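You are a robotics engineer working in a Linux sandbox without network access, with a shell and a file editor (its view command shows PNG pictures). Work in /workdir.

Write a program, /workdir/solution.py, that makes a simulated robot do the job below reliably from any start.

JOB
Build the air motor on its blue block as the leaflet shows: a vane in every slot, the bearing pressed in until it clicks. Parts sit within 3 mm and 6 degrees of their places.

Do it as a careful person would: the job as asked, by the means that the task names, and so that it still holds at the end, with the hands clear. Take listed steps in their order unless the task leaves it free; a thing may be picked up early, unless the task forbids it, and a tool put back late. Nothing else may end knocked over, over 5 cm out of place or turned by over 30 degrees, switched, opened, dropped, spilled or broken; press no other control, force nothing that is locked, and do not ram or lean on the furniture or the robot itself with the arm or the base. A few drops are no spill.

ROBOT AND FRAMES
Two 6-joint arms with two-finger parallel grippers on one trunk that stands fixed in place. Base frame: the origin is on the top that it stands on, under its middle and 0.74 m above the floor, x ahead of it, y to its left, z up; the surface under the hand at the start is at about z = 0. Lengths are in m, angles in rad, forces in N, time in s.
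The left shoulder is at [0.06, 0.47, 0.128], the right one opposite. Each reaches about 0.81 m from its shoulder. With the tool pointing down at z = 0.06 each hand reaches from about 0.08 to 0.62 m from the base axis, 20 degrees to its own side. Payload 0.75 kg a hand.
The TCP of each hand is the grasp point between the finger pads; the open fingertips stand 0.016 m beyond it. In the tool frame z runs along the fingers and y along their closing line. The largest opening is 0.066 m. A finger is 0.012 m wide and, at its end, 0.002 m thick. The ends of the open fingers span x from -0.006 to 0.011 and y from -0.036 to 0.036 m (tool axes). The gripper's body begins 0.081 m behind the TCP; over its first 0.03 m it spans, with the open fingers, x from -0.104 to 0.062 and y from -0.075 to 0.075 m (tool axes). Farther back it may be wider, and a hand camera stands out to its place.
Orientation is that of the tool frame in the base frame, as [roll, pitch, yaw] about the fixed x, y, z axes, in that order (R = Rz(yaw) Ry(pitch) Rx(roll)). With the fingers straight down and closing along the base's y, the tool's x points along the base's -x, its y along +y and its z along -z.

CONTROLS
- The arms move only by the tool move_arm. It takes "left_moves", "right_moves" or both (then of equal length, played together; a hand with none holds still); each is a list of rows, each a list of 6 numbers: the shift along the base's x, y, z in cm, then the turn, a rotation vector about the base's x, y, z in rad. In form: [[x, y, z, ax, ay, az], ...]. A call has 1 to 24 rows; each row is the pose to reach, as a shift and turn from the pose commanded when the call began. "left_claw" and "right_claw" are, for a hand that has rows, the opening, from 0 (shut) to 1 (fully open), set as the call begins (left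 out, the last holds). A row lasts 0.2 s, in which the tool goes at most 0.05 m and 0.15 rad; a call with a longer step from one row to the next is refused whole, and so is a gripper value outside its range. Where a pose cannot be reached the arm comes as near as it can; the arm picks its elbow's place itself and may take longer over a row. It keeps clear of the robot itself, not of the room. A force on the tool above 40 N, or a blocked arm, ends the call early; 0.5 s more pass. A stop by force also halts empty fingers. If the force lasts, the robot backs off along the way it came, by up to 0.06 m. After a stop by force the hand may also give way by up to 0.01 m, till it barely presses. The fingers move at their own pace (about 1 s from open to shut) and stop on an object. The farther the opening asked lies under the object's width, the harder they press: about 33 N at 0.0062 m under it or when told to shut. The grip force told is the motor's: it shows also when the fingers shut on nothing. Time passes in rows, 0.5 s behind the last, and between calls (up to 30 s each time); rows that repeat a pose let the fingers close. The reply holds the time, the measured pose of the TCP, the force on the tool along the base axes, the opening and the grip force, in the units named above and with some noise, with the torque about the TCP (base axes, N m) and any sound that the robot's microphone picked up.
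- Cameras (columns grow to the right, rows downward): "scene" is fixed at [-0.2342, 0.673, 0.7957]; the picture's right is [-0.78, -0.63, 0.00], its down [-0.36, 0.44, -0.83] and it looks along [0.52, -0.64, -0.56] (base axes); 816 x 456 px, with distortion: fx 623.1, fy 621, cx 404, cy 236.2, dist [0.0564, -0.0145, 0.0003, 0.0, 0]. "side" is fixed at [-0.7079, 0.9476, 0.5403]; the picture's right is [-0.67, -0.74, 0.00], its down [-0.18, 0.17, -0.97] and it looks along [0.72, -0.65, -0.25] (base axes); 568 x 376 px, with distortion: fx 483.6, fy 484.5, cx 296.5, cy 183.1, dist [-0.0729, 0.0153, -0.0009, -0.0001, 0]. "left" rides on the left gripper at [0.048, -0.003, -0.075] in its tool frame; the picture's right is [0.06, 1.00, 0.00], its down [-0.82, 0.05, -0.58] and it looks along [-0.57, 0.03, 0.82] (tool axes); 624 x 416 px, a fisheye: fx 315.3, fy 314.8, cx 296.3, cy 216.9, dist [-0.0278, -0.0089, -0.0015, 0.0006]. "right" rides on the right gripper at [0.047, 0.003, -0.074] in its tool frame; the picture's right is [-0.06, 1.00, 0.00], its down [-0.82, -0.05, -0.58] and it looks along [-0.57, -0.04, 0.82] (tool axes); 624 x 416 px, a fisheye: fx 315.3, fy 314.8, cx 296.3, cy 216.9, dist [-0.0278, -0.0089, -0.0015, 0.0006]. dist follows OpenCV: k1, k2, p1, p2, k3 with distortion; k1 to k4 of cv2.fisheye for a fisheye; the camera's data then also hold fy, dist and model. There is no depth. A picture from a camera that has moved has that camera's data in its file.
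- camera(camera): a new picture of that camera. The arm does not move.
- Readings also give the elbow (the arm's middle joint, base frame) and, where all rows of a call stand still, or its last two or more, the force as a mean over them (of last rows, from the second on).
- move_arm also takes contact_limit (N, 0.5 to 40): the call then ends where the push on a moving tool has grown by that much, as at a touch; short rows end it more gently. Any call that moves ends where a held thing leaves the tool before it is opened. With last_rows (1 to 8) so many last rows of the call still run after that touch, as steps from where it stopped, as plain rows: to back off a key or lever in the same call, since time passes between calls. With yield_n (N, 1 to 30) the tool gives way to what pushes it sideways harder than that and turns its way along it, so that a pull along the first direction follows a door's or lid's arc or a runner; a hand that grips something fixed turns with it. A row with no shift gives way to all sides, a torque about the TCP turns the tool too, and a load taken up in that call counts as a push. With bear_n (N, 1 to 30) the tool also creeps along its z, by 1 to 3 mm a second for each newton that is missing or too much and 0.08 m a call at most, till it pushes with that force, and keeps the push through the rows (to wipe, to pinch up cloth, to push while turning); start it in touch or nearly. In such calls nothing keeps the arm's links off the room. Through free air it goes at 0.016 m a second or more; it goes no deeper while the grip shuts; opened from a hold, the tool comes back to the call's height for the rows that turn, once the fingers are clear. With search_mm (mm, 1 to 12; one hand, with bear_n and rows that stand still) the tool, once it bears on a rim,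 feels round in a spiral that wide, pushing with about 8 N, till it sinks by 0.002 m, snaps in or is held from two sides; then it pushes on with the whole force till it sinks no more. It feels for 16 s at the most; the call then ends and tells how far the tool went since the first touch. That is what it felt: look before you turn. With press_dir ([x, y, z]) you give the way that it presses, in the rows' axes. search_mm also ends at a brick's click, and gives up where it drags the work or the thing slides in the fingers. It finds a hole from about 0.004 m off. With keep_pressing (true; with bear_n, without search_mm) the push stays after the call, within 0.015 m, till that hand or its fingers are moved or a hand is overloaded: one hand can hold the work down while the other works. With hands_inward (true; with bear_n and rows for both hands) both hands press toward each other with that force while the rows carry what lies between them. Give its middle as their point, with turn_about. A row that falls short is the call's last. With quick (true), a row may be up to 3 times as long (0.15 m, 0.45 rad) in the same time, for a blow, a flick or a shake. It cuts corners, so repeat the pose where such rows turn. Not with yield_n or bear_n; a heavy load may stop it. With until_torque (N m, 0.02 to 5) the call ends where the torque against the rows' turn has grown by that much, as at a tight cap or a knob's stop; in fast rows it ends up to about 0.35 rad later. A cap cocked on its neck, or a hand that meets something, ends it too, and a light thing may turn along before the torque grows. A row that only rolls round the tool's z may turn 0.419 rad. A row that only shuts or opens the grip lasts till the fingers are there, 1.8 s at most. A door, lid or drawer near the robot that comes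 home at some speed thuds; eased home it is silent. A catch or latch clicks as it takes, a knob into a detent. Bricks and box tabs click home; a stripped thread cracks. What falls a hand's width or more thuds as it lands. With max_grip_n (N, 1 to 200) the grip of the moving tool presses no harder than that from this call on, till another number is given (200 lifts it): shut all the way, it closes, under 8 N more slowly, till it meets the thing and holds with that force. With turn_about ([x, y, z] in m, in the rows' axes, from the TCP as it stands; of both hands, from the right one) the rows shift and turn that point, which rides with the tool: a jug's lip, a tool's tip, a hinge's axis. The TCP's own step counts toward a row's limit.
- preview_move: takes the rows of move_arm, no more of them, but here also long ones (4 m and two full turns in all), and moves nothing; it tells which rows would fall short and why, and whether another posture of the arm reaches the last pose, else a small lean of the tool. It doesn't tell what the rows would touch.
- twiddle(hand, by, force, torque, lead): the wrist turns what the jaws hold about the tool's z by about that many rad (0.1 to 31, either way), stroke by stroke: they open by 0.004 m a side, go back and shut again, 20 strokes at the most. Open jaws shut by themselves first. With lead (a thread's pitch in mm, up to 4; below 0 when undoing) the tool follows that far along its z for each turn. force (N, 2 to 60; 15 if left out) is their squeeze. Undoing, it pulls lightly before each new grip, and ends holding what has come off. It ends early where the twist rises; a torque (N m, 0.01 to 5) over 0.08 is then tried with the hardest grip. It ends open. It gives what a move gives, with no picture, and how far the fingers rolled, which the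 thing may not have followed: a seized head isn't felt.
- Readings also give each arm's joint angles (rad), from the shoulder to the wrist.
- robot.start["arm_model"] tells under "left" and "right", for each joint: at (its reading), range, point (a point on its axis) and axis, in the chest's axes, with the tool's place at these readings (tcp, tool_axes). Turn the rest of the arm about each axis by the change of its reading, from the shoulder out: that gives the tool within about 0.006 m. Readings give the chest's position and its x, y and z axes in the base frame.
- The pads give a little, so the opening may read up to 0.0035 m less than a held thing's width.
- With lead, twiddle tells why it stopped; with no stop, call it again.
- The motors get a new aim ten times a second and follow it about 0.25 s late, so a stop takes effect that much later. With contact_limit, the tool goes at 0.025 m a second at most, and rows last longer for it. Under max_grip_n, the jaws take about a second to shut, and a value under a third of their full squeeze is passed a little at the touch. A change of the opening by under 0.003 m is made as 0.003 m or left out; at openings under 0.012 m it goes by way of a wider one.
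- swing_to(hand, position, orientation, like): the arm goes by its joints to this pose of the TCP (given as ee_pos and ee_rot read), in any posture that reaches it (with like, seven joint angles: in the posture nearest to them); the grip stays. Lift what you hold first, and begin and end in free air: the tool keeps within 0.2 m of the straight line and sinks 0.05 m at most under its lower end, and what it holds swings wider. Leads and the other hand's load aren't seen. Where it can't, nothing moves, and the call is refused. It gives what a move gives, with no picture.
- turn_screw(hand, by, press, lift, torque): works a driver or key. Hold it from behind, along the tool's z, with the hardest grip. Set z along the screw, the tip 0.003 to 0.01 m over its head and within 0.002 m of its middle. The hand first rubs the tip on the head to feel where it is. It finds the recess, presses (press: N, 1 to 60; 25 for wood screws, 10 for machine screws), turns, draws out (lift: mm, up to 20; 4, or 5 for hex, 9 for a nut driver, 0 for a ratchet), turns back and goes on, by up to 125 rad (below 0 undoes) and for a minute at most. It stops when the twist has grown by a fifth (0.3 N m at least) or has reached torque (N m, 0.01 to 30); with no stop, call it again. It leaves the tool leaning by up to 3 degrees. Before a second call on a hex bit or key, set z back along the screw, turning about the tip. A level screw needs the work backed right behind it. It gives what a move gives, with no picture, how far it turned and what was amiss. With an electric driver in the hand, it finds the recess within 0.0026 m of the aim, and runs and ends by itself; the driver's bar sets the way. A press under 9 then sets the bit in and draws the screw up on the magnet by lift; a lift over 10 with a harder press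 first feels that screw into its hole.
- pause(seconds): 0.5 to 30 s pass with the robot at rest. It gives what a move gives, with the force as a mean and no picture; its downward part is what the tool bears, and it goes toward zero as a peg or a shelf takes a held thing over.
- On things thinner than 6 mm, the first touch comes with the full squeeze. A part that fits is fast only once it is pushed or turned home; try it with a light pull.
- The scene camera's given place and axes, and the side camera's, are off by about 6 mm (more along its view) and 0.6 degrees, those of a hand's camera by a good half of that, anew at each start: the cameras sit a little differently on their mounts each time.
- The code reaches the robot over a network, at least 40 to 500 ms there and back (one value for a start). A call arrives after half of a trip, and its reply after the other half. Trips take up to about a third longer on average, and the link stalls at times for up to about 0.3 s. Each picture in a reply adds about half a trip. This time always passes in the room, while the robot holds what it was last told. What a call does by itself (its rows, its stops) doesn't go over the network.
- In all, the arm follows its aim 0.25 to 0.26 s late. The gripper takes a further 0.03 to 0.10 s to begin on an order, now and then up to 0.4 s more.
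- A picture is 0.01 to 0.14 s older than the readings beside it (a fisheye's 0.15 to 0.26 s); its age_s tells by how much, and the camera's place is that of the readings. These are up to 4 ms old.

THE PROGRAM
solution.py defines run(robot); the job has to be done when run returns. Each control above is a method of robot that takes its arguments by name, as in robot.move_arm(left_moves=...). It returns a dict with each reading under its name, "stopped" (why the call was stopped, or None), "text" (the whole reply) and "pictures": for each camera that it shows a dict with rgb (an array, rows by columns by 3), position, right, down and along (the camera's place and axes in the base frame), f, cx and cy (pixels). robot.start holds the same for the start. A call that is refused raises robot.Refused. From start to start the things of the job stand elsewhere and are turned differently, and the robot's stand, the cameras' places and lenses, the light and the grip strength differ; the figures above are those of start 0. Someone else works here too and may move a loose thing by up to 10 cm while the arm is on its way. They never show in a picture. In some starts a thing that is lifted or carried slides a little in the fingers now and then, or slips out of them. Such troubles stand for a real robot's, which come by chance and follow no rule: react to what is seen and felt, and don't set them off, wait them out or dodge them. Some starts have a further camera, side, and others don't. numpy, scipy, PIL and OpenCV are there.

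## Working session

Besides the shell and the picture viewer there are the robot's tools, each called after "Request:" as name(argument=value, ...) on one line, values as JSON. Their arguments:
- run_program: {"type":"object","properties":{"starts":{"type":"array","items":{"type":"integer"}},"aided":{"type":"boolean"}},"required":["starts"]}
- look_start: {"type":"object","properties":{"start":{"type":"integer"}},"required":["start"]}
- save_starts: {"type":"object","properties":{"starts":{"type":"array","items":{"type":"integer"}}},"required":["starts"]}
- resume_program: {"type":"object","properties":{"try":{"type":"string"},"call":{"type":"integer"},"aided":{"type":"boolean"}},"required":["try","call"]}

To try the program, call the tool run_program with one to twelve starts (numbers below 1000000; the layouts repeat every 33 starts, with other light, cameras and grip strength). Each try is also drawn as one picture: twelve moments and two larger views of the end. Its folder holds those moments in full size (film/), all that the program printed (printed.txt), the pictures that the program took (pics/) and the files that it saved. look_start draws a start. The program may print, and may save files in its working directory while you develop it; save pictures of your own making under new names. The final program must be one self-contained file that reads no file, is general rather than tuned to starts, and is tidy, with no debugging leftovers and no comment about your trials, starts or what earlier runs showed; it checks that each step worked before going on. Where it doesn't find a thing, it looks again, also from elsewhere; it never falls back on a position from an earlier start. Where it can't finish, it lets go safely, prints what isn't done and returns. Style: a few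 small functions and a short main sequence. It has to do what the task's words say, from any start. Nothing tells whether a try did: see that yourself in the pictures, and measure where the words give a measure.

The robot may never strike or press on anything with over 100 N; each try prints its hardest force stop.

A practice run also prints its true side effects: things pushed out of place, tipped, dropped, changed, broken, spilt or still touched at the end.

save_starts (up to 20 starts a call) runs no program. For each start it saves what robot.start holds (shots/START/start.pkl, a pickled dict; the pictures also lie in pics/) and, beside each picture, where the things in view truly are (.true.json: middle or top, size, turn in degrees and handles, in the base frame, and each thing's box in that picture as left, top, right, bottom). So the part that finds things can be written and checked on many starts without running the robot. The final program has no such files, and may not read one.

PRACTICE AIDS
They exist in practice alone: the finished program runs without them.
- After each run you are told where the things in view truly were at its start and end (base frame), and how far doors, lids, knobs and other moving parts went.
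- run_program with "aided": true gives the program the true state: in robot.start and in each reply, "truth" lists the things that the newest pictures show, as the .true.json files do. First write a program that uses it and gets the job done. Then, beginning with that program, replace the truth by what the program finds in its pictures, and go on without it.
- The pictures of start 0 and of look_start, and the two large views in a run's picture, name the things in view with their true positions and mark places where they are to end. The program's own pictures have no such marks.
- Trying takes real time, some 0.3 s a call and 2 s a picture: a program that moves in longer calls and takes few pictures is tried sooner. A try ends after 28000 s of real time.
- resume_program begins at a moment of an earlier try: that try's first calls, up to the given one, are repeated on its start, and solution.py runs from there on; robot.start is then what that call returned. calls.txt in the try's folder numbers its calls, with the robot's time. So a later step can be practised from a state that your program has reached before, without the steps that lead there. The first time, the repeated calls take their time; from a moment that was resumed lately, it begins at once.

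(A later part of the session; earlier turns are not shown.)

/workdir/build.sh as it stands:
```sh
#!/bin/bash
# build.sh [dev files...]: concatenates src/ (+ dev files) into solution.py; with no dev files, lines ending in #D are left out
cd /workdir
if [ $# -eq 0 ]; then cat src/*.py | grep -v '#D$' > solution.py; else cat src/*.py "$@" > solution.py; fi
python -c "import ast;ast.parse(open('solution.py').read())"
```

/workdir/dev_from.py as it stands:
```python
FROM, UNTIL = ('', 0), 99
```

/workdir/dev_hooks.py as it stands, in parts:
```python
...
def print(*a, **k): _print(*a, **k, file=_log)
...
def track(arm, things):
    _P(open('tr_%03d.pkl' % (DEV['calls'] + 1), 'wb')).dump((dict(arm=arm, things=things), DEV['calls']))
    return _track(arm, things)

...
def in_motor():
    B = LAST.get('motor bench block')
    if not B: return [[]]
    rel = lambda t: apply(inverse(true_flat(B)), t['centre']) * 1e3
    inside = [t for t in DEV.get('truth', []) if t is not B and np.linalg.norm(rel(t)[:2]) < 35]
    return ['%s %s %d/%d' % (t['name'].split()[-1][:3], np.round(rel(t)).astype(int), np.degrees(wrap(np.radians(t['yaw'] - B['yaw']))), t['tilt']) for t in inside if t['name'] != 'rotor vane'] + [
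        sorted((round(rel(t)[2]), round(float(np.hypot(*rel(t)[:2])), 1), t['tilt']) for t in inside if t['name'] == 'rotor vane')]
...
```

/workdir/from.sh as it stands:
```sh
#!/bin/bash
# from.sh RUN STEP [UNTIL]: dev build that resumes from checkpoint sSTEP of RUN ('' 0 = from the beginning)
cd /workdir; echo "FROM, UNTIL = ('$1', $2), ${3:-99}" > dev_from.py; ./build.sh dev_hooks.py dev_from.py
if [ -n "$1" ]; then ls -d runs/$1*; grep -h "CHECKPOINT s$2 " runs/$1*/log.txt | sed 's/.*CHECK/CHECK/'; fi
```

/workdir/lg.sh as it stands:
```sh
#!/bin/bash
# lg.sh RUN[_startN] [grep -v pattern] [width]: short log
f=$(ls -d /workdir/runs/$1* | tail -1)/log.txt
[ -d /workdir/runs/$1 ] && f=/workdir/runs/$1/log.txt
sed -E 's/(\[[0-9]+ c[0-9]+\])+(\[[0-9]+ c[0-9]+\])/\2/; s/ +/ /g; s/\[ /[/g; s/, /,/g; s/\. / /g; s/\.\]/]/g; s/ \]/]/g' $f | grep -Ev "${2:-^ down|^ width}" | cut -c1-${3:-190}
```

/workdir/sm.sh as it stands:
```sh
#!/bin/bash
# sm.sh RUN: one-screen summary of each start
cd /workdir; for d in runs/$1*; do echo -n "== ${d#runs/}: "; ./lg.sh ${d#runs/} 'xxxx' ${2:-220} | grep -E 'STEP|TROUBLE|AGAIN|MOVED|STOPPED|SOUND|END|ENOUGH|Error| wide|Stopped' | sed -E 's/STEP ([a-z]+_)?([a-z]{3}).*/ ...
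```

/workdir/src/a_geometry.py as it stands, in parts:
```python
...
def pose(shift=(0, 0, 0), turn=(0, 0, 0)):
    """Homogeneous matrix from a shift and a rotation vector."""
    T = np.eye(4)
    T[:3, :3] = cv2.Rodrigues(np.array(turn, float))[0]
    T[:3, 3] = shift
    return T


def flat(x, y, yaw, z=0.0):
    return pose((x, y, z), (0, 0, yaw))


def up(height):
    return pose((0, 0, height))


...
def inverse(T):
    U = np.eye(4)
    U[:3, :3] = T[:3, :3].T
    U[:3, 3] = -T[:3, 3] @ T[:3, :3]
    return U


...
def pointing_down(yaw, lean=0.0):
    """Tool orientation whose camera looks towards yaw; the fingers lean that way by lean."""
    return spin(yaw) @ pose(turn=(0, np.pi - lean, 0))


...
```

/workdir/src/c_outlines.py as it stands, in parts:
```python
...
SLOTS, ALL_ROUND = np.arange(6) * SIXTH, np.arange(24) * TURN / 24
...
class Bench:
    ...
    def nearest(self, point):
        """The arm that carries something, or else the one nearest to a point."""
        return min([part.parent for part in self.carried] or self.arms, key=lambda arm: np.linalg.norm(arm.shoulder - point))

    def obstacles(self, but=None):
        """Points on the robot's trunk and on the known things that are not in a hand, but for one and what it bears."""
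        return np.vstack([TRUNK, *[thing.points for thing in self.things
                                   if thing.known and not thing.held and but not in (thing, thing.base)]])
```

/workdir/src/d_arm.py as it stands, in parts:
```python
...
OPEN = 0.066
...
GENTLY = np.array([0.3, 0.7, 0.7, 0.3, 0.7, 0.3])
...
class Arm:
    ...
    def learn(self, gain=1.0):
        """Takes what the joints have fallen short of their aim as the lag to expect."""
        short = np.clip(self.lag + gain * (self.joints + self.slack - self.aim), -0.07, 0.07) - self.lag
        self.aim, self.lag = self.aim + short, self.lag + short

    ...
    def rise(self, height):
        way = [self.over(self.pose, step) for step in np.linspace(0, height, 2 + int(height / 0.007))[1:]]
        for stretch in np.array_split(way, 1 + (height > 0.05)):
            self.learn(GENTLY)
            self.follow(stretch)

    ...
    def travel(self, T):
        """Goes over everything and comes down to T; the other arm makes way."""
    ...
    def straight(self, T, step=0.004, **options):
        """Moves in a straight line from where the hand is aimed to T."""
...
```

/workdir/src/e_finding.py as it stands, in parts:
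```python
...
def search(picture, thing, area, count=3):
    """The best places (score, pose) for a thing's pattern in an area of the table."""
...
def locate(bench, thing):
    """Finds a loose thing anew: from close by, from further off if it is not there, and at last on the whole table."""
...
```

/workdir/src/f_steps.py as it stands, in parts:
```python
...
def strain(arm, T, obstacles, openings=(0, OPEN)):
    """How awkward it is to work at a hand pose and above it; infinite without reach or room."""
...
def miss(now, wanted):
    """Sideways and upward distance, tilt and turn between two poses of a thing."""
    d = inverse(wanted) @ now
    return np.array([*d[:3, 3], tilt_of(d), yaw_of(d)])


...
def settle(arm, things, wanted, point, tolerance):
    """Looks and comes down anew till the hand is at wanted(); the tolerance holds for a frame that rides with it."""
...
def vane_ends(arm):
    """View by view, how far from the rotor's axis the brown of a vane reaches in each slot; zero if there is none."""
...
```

```bash
cd /workdir; ./sm.sh 061 | cut -c1-700
```

```text
== 061_start102: ove;bea;par;pin;cyl;pin;rot; AGAIN;rot;van;van;van;van;van;van;van;pla;bea;bea;snap;END 608 2441 [cyl [-1 0 53] 0/0,pin [0 25 48] -149/0,rot [0 0 61] 122/0,pla [0 0 81] 0/0,bea [0 0 85] -54/0,[(52,13.9,0),(52,14.0,0),(52,14.4,0),(52,15.7,0),(52,17.0,0),(52,18.4,0)]];
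== 061_start104: ove;bea;par;pin;cyl;pin;rot;rot;van;[106 c281] AGAIN;[111 c290] AGAIN;van;van;van;van;van;van;pla;bea;bea;snap;END 634 2566 [cyl [-1 -1 53] 0/0,pin [0 24 48] 150/1,rot [0 0 61] -119/0,pla [0 0 81] 0/0,bea [0 0 85] -111/0,[(52,14.3,0),(52,14.9,0),(52,14.9,0),(52,17.7,0),(52,18.0,0),(52,18.4,0)]];
== 061_start107: ove;bea;par;pin;w;cyl;MOVED motor cylinder [0.116,-0.002,0.023] 46.0 -> [0.192,0.011,0.023] 47.0 0;w;!cylinder cannot be seen;pin;w;w;rot;w;rot;van;w;van;van;van; AGAIN;[176 c458] AGAIN; AGAIN;van;van;van;pla;bea;bea;snap;END 669 2751 [cyl [1 0 53] 0/0,pin [0 24 49] 145/1,rot [0 0 61] -58/0,pla [0 -1 81] 0/0,bea [0 -1 85] 139/0,[(52,13.6,0),(52,13.9,0),(52,14.0,0),(52,14.1,0),(52,15.2,0),(52,15.8,0)]];
== 061_start110: ove;bea;par;pin;cyl;pin;w;w;w;w;rot;rot;van;van;van;van;van;van;van;pla;bea;bea;snap;END 572 2445 [cyl [1 0 53] 0/0,pin [1 25 48] -147/0,rot [1 0 61] 0/0,pla [1 0 81] 0/0,bea [1 0 85] 160/0,[(52,13.9,0),(52,14.0,0),(52,14.3,0),(52,14.4,0),(52,15.0,0),(52,15.8,0)]];
== 061_start111: ove;bea;par;pin;w;cyl;pin;rot;w;STOPPED;!arm met something on its way;STOPPED;STOPPED;!arm met something on its way;STOPPED;!arm met something on its way;STOPPED;!arm met something on its way;Stopped;STOPPED;STOPPED;END 281 1172 [cyl [-1 0 53] 0/0,pin [0 25 48] 148/1,[]];
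== 061_start112: ove;bea;par;pin;cyl;pin;STOPPED;rot;rot;van;van;van;van;van;van;van;pla;bea;bea;snap;END 607 2359 [cyl [-1 0 53] -2/0,pin [0 25 48] -123/1,rot [0 0 61] -59/0,pla [0 0 81] -2/0,bea [0 0 85] -128/0,[(52,15.0,0),(52,15.7,0),(52,15.7,0),(52,15.8,0),(52,16.0,0),(52,16.6,0)];
== 061_start117: ove;bea;par;pin;w;[30 c111] AGAIN;[33 c116] AGAIN;[38 c125] AGAIN;cyl;pin;w;rot;w;rot;van;van;van; AGAIN;van;van;van;van;pla;[223 c570] AGAIN;SLIP;thud;!arm met something on its way;!front plate cannot be found;!front plate cannot be found;!front plate cannot be found;Stopped;END 881 2965 [cyl [0 0 53] 0/0,pin [-1 25 48] -88/1,rot [0 0 61] -119/0,[]];
== 061_start121: ove;bea;par;pin;[31 c119] AGAIN;cyl;pin;rot; AGAIN;[106 c285] AGAIN; AGAIN; AGAIN;rot;van;van;van;van;van;van;van;pla;bea;bea;snap;END 669 2649 [cyl [0 0 53] 0/0,pin [-1 24 48] 88/1,rot [-1 0 61] 179/0,pla [-1 0 81] 0/0,bea [-1 0 85] 50/0,[(52,13.6,0),(52,14.0,0),(52,14.3,0),(52,14.9,0),(52,15.0,0),(52,15.1,0)]];
== 061_start123: ove;bea;par;pin;cyl; AGAIN;pin;rot;rot;van;van;van;van;van;van; AGAIN;[195 c520] AGAIN;van;pla;bea;bea;snap;END 645 2642 [cyl [-1 0 53] -2/0,pin [0 24 48] 85/0,rot [0 0 61] -58/0,pla [-1 0 81] 0/0,bea [-1 0 85] -34/0,[(52,13.4,0),(52,13.6,0),(52,14.1,0),(52,15.2,0),(52,16.0,0),(52,16.4,0)]];
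== 061_start127: ove;bea;par;pin;cyl;pin;rot;rot;van;van;van; AGAIN;van;van;van;van;pla;bea;bea;snap;END 596 2542 [cyl [0 0 53] 0/0,pin [0 24 48] -119/1,rot [0 0 61] -119/0,pla [1 0 81] 0/0,bea [1 0 85] -24/0,[(52,13.9,0),(52,13.9,0),(52,13.9,0),(52,14.8,0),(52,15.0,0),(52,17.0,0)]];
== 061_start128: ove;bea;par;pin;cyl;SLIP;!cylinder has slipped from the fingers;SLIP;!arm met something on its way;MOVED motor cylinder [0.282,0.129,0.029] 115.0 -> [0.321,0.046,0.029] -65.0 90;MOVED motor cylinder [0.318,0.053,0.029] 115.0 -> [0.311,0.067,0.029] 115.0 90;MOVED motor cylinder [0.311,0.067,0.029] 115.0 -> [0.318,0.053,0.029] 115.0 90;MOVED motor cylinder [0.318,0.053,0.029] 115.0 -> [0.291,0.11,0.029] 115.0 90;MOVED motor cylinder [0.291,0.11,0.029] 115.0 -> [0.304,0.083,0.029] 115.0 90;MOVED motor cylinder [0.304,0.083,0.029] 115.0 -> [0.3,0.091,0.029] 115.0 90;!cylinder cannot be found;!cylinder cannot be found;Stopped;END 412 1578 [pin [0 24 48] -117/0,[]];
== 061_start129: ove;bea;par;pin;cyl;pin;rot;rot;van;van;van;van;van;van; AGAIN;van;pla;bea;bea;snap;END 643 2609 [cyl [0 0 53] 2/0,pin [-1 25 48] -90/0,rot [0 -1 61] -57/0,pla [0 -1 81] 2/0,bea [0 -1 85] 27/0,[(52,13.5,0),(52,13.9,0),(52,16.1,0),(52,16.3,0),(52,17.1,0),(52,19.2,0)]];
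```

```bash
cd /workdir && cat > t51.py <<'EOF'
import glob,re,sys,numpy as np
rows=[]
for f in sorted(glob.glob('runs/%s*/log.txt'%sys.argv[1])):
    L=open(f).read().split('\n')
    for k,l in enumerate(L):
        m=re.search(r' sunk \[([^\]]*)\] (\S+) (\S+) (\S+) (.*)',l)
        if m:
            v=np.array(m.group(1).split(),float); s=np.cos(float(m.group(2))); slot=int(m.group(4))
            e=[np.array(re.search(r'ends \[([^\]]*)\]',x).group(1).split(),float)[slot] for x in L[k+1:k+4] if ' ends' in x]
            rows.append((abs(int(m.group(3))), int(f.split('start')[1][:3]), 13.7+s*v[0], v[1], v[2], v[3], max(e)))
rows.sort(key=lambda r:(round(r[0]/60-.5),r[-1]))
for r in rows:
    if r[0]>60: print('phi%3d %d r %.1f y %4.1f h %.0f tilt %2.0f -> %.1f'%r)
EOF
python t51.py 061; for s in 104 129; do ./lg.sh 061_start$s xxx 250 | grep -E ' ends|rotor yaw|STEP (check|set_plate)|placed' | cut -c1-230 | sed -E "s/\[\([0-9]+,[0-9]+\)[^]]*\]//; s/'cyl.*'rot[^']*'//"; done
```

```text
phi 93 112 r 13.3 y  0.6 h 21 tilt  2 -> 13.3
phi 90 121 r 13.8 y -0.4 h 25 tilt  2 -> 13.3
phi 91 117 r 13.0 y  0.7 h 19 tilt 10 -> 13.7
phi 89 104 r 13.6 y  0.1 h 13 tilt  5 -> 14.1
phi 87 107 r 12.8 y -0.8 h 20 tilt  5 -> 14.1
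phi 90 117 r 13.2 y -0.7 h 17 tilt  5 -> 14.1
phi 88 102 r 14.2 y -0.0 h 26 tilt  5 -> 14.5
phi 90 107 r 14.6 y -0.1 h 24 tilt  4 -> 14.5
phi 91 110 r 13.5 y -0.4 h 21 tilt  3 -> 14.5
phi 90 123 r 13.5 y  0.4 h 22 tilt  3 -> 14.5
phi 91 110 r 13.9 y  0.5 h 19 tilt  1 -> 14.9
phi 90 127 r 13.4 y  0.4 h 16 tilt  2 -> 14.9
phi 90 112 r 14.3 y -0.4 h 20 tilt  4 -> 15.3
phi 92 123 r 14.6 y -0.0 h 20 tilt  4 -> 15.3
phi 89 127 r 14.2 y  0.4 h 28 tilt  4 -> 15.3
phi 92 129 r 14.2 y -0.3 h 16 tilt  1 -> 15.3
phi 90 121 r 14.6 y  0.6 h 15 tilt  6 -> 15.7
phi 91 102 r 15.2 y  0.2 h 15 tilt  4 -> 16.5
phi152 112 r 13.6 y -0.0 h 15 tilt  1 -> 12.9
phi151 104 r 14.1 y  0.3 h 28 tilt 11 -> 13.7
phi151 107 r 12.8 y  0.4 h 17 tilt  4 -> 13.7
phi148 107 r 13.3 y  0.7 h 18 tilt  5 -> 13.7
phi151 110 r 14.6 y -0.3 h 27 tilt  9 -> 13.7
phi148 110 r 13.2 y  0.4 h 16 tilt 10 -> 14.1
phi151 117 r 13.8 y -0.1 h 14 tilt  2 -> 14.1
phi150 127 r 13.1 y  0.2 h 23 tilt  3 -> 14.1
phi150 102 r 13.3 y -1.0 h 20 tilt  2 -> 14.5
phi149 121 r 14.1 y  0.5 h 19 tilt  0 -> 14.5
phi151 121 r 13.5 y -0.4 h 20 tilt  0 -> 14.9
phi149 123 r 14.2 y  0.4 h 17 tilt  4 -> 14.9
phi147 127 r 12.8 y -0.5 h 21 tilt  8 -> 14.9
phi152 123 r 14.7 y -0.2 h 18 tilt  3 -> 16.5
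phi149 102 r 14.1 y -1.0 h 30 tilt  6 -> 17.3
phi150 117 r 14.2 y  0.4 h 19 tilt  3 -> 17.7
phi150 129 r 15.0 y -0.6 h 16 tilt  2 -> 17.7
phi149 112 r 14.0 y -0.1 h 17 tilt  4 -> 18.5
[40 c136] placed pin [-0.05 0.27 0.43 13.58 -0.02]  ['pin [-1 25 56] 150/1',[]]
[63 c186] placed cylinder [0.51 0.33 -0.35 0.16 9.68]  ['cyl [0 0 53] 0/0','pin [-1 25 56] 150/1',[]]
[97 c261] placed rotor [0.06 -0.24 0.43 0.32 1.84]  [,[]]
[119 c310] ends [-5.5 -5.5 -5.5 -5.5 14.1 -5.5] 39.0 [(52,14.9,0)]
[131 c342] ends [-5.5 -5.5 -5.5 13.3 14.5 -5.5] 44.0 [(52,14.3,0),(52,14.9,0)]
[143 c375] ends [-5.5 -5.5 -5.5 12.9 13.7 14.1] 42.0 [(52,14.2,0),(52,14.3,0),(52,14.9,0)]
[155 c407] ends [-5.5 13.7 -5.5 13.7 14.1 13.7] 44.0 [(52,13.0,0),(52,14.2,0),(52,14.3,0),(52,14.9,0)]
[159 c421] rotor yaw 0.2 [,[(52,14.2,0),(52,14.3,0),(52,15.5,0),(52,16.3,0)]]
[171 c453] ends [-5.5 14.1 13.7 13.7 15.3 -5.5] 46.0 [(52,14.2,0),(52,14.3,0),(52,14.3,0),(52,15.5,0),(52,16.3,0)]
[175 c467] rotor yaw 0.3 [,[(52,14.3,0),(52,14.9,0),(52,15.5,0),(52,17.0,0),(52,17.3,1)]]
[179 c481] rotor yaw -5.6 [,[(52,14.4,0),(52,15.2,0),(52,17.8,0),(52,17.9,0),(52,18.1,0)]]
[193 c517] ends [13.3 14.5 16.9 -5.5 17.7 13.7] 43.0 [(52,14.1,0),(52,14.4,0),(52,15.2,0),(52,17.8,0),(52,17.9,0),(52,18.1,0)]
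STEP check_vanes
[195 c521] ends [14.1 14.9 16.5 17.7 17.7 14.9] 50.0 [(52,14.1,0),(52,14.4,0),(52,15.2,0),(52,17.8,0),(52,17.9,0),(52,18.1,0)]
[196 c524] ends [14.5 14.9 16.1 17.7 17.7 14.9] 45.0 [(52,14.1,0),(52,14.4,0),(52,15.2,0),(52,17.8,0),(52,17.9,0),(52,18.1,0)]
[197 c527] ends [13.7 14.9 16.9 17.3 16.9 14.5] 51.0 [(52,14.1,0),(52,14.4,0),(52,15.2,0),(52,17.8,0),(52,17.9,0),(52,18.1,0)]
[202 c544] rotor yaw -0.0 [,[(52,14.3,0),(52,14.9,0),(52,15.8,0),(52,17.7,0),(52,18.0,0),(52,18.2,0)]]
STEP set_plate
[222 c585] placed front plate [0.01 0.56 0.1 0.25 5.92]  [,'pla [-1 1 81] 0/0',[(52,14.3,0),(52,14.9,0),(52,15.8,0),(52,17.0,0
[235 c616] placed bearing [0.16 -0.5 0.62 0.15 0]  [,'pla [-1 1 81] 0/0','bea [-1 1 89] -114/5',[(52,14.3,0),(52,14.9,
[46 c151] placed pin [0.2 0.01 0.18 23.84 -0.01]  ['pin [-1 25 49] -90/1',[]]
[72 c209] placed cylinder [0.13 -0.4 -0.15 0.15 7.78]  ['cyl [0 -1 53] 0/0','pin [0 24 49] -90/1',[]]
[99 c272] placed rotor [0.05 0.6 0.39 0.09 -11.66]  [,[]]
[113 c311] ends [-5.5 -5.5 -5.5 -5.5 15.3 -5.5] 31.0 [(52,16.5,0)]
[125 c343] ends [-5.5 -5.5 -5.5 17.7 16.1 -5.5] 29.0 [(52,16.5,0),(52,18.7,0)]
[137 c375] ends [-5.5 -5.5 -5.5 18.9 16.5 14.1] 29.0 [(52,14.1,0),(52,16.5,0),(52,18.7,0)]
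[141 c392] rotor yaw 1.6 [,[(52,15.3,0),(52,18.0,0),(52,19.2,0)]]
[153 c426] ends [14.1 -5.5 -5.5 -5.5 17.3 14.9] 28.0 [(52,14.9,0),(52,15.3,0),(52,18.0,0),(52,19.2,0)]
[157 c443] rotor yaw 6.2 [,[(52,16.1,0),(52,17.0,0),(52,17.1,0),(52,19.4,0)]]
[170 c479] ends [15.7 13.3 -5.5 16.5 -5.5 16.5] 26.0 [(52,12.8,0),(52,16.3,0),(52,17.0,0),(52,17.1,0),(52,19.4,0)]
[189 c525] ends [16.1 13.3 13.7 16.1 18.5 -5.5] 35.0 [(52,12.8,0),(52,13.9,0),(52,16.3,0),(52,17.1,0),(52,17.1,0),(52,19.4,0)]
STEP check_vanes
[191 c529] ends [16.5 13.3 13.7 16.1 18.1 16.5] 36.0 [(52,12.8,0),(52,13.9,0),(52,16.3,0),(52,17.1,0),(52,17.1,0),(52,19.4,0)]
[192 c531] ends [16.1 13.3 14.5 16.5 18.1 16.1] 37.0 [(52,12.8,0),(52,13.9,0),(52,16.3,0),(52,17.1,0),(52,17.1,0),(52,19.4,0)]
[193 c534] ends [16.1 13.7 14.1 16.1 17.7 15.7] 37.0 [(52,12.8,0),(52,13.9,0),(52,16.3,0),(52,17.1,0),(52,17.1,0),(52,19.4,0)]
[198 c550] rotor yaw 2.6 [,[(52,12.8,0),(52,13.9,0),(52,16.3,0),(52,16.3,0),(52,16.8,0),(52,19.2,0)]]
STEP set_plate
[216 c591] placed front plate [-0.3 -0.13 0.46 0.32 6.57]  [,'pla [0 -1 81] 2/0',[(52,13.5,0),(52,13.9,0),(52,16.1,0),(52,16.3
[229 c625] placed bearing [-0.12 0.14 -2.16 0.02 -0]  [,'pla [0 -1 81] 2/0','bea [0 -1 86] 27/0',[(52,13.5,0),(52,13.9,
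```

```bash
cd /workdir && cat > dev_drag.py <<'EOF'
def drag_test(bench):
    locate(bench, bench.block)
    rotor = bench.rotor
    for trial, (mode, load) in enumerate((('tan', 2), ('tan', 5), ('rad', 2), ('rad', 6), ('rad', 12))):
        arm = bench.nearest(bench.block.pose[:3, 3])
        views = np.array(list(vane_ends(arm)))
        ends = np.median(views, 0); k = np.argmax(ends); frame = lambda: rotor.pose @ flat(0, 0, SLOTS[k], 0.054)
        best = []
        for a, lean, yaw, sign in product(bench.arms, (-0.15, 0, 0.15, 0.3, 0.45), (np.pi / 2, -np.pi / 2) if mode == 'tan' else (0, np.pi), (1, -1)):
            R = pointing_down(yaw, lean)
            tip = np.array([0.0036 + np.clip(0.001 + 0.015 * lean, -0.0045, 0.0045), sign * 0.034, 0.016])
            r0 = 0.0232 if mode == 'tan' else ends[k] - 0.0015
            G = pose((r0, 0, 0)) @ R @ pose(-tip)
            if mode == 'tan' and G[0, 3] > r0: continue
            best.append((strain(a, up(0.006) @ frame() @ pose((-0.002, 0, 0)) @ G, bench.obstacles(), (OPEN, OPEN)), a, G, lean))
        cost, arm, G, lean = min(best, key=first)
        print('DRAG', mode, load, arm.side, cost, lean, ends * 1e3 - 5.5)
        if cost == np.inf: continue
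        arm.travel(up(0.022) @ frame() @ G)
        settle(arm, bench.stack, lambda: up(0.008) @ frame() @ G, lambda: inverse(G), (0.5, 0.5, 2, 20, 20))
        for h, dx, L in ((0.004, 0, 0), (0, 0, 0), (-0.0005, 0, load), (-0.0005, -0.0015, load), (-0.0005, -0.003, load), (-0.0005, -0.0045, load)):
            if not L: arm.learn(GENTLY)
            arm.straight(up(h) @ frame() @ pose((dx, 0, 0)) @ G, 0.001, load=L)
            track(arm, bench.stack)
            print('  at', miss(arm.pose @ inverse(G), frame()) * 1e3, arm.reply[arm.side + '_ft_force'], in_motor()[-1][-3:])
        arm.rise(0.045)
    list(vane_ends(arm))
STEPS = (*STEPS[:15], drag_test)
EOF
./from.sh 061_start129 15; ./build.sh dev_hooks.py dev_from.py dev_drag.py
```

```text
runs/061_start129
CHECKPOINT s15 call 550
```

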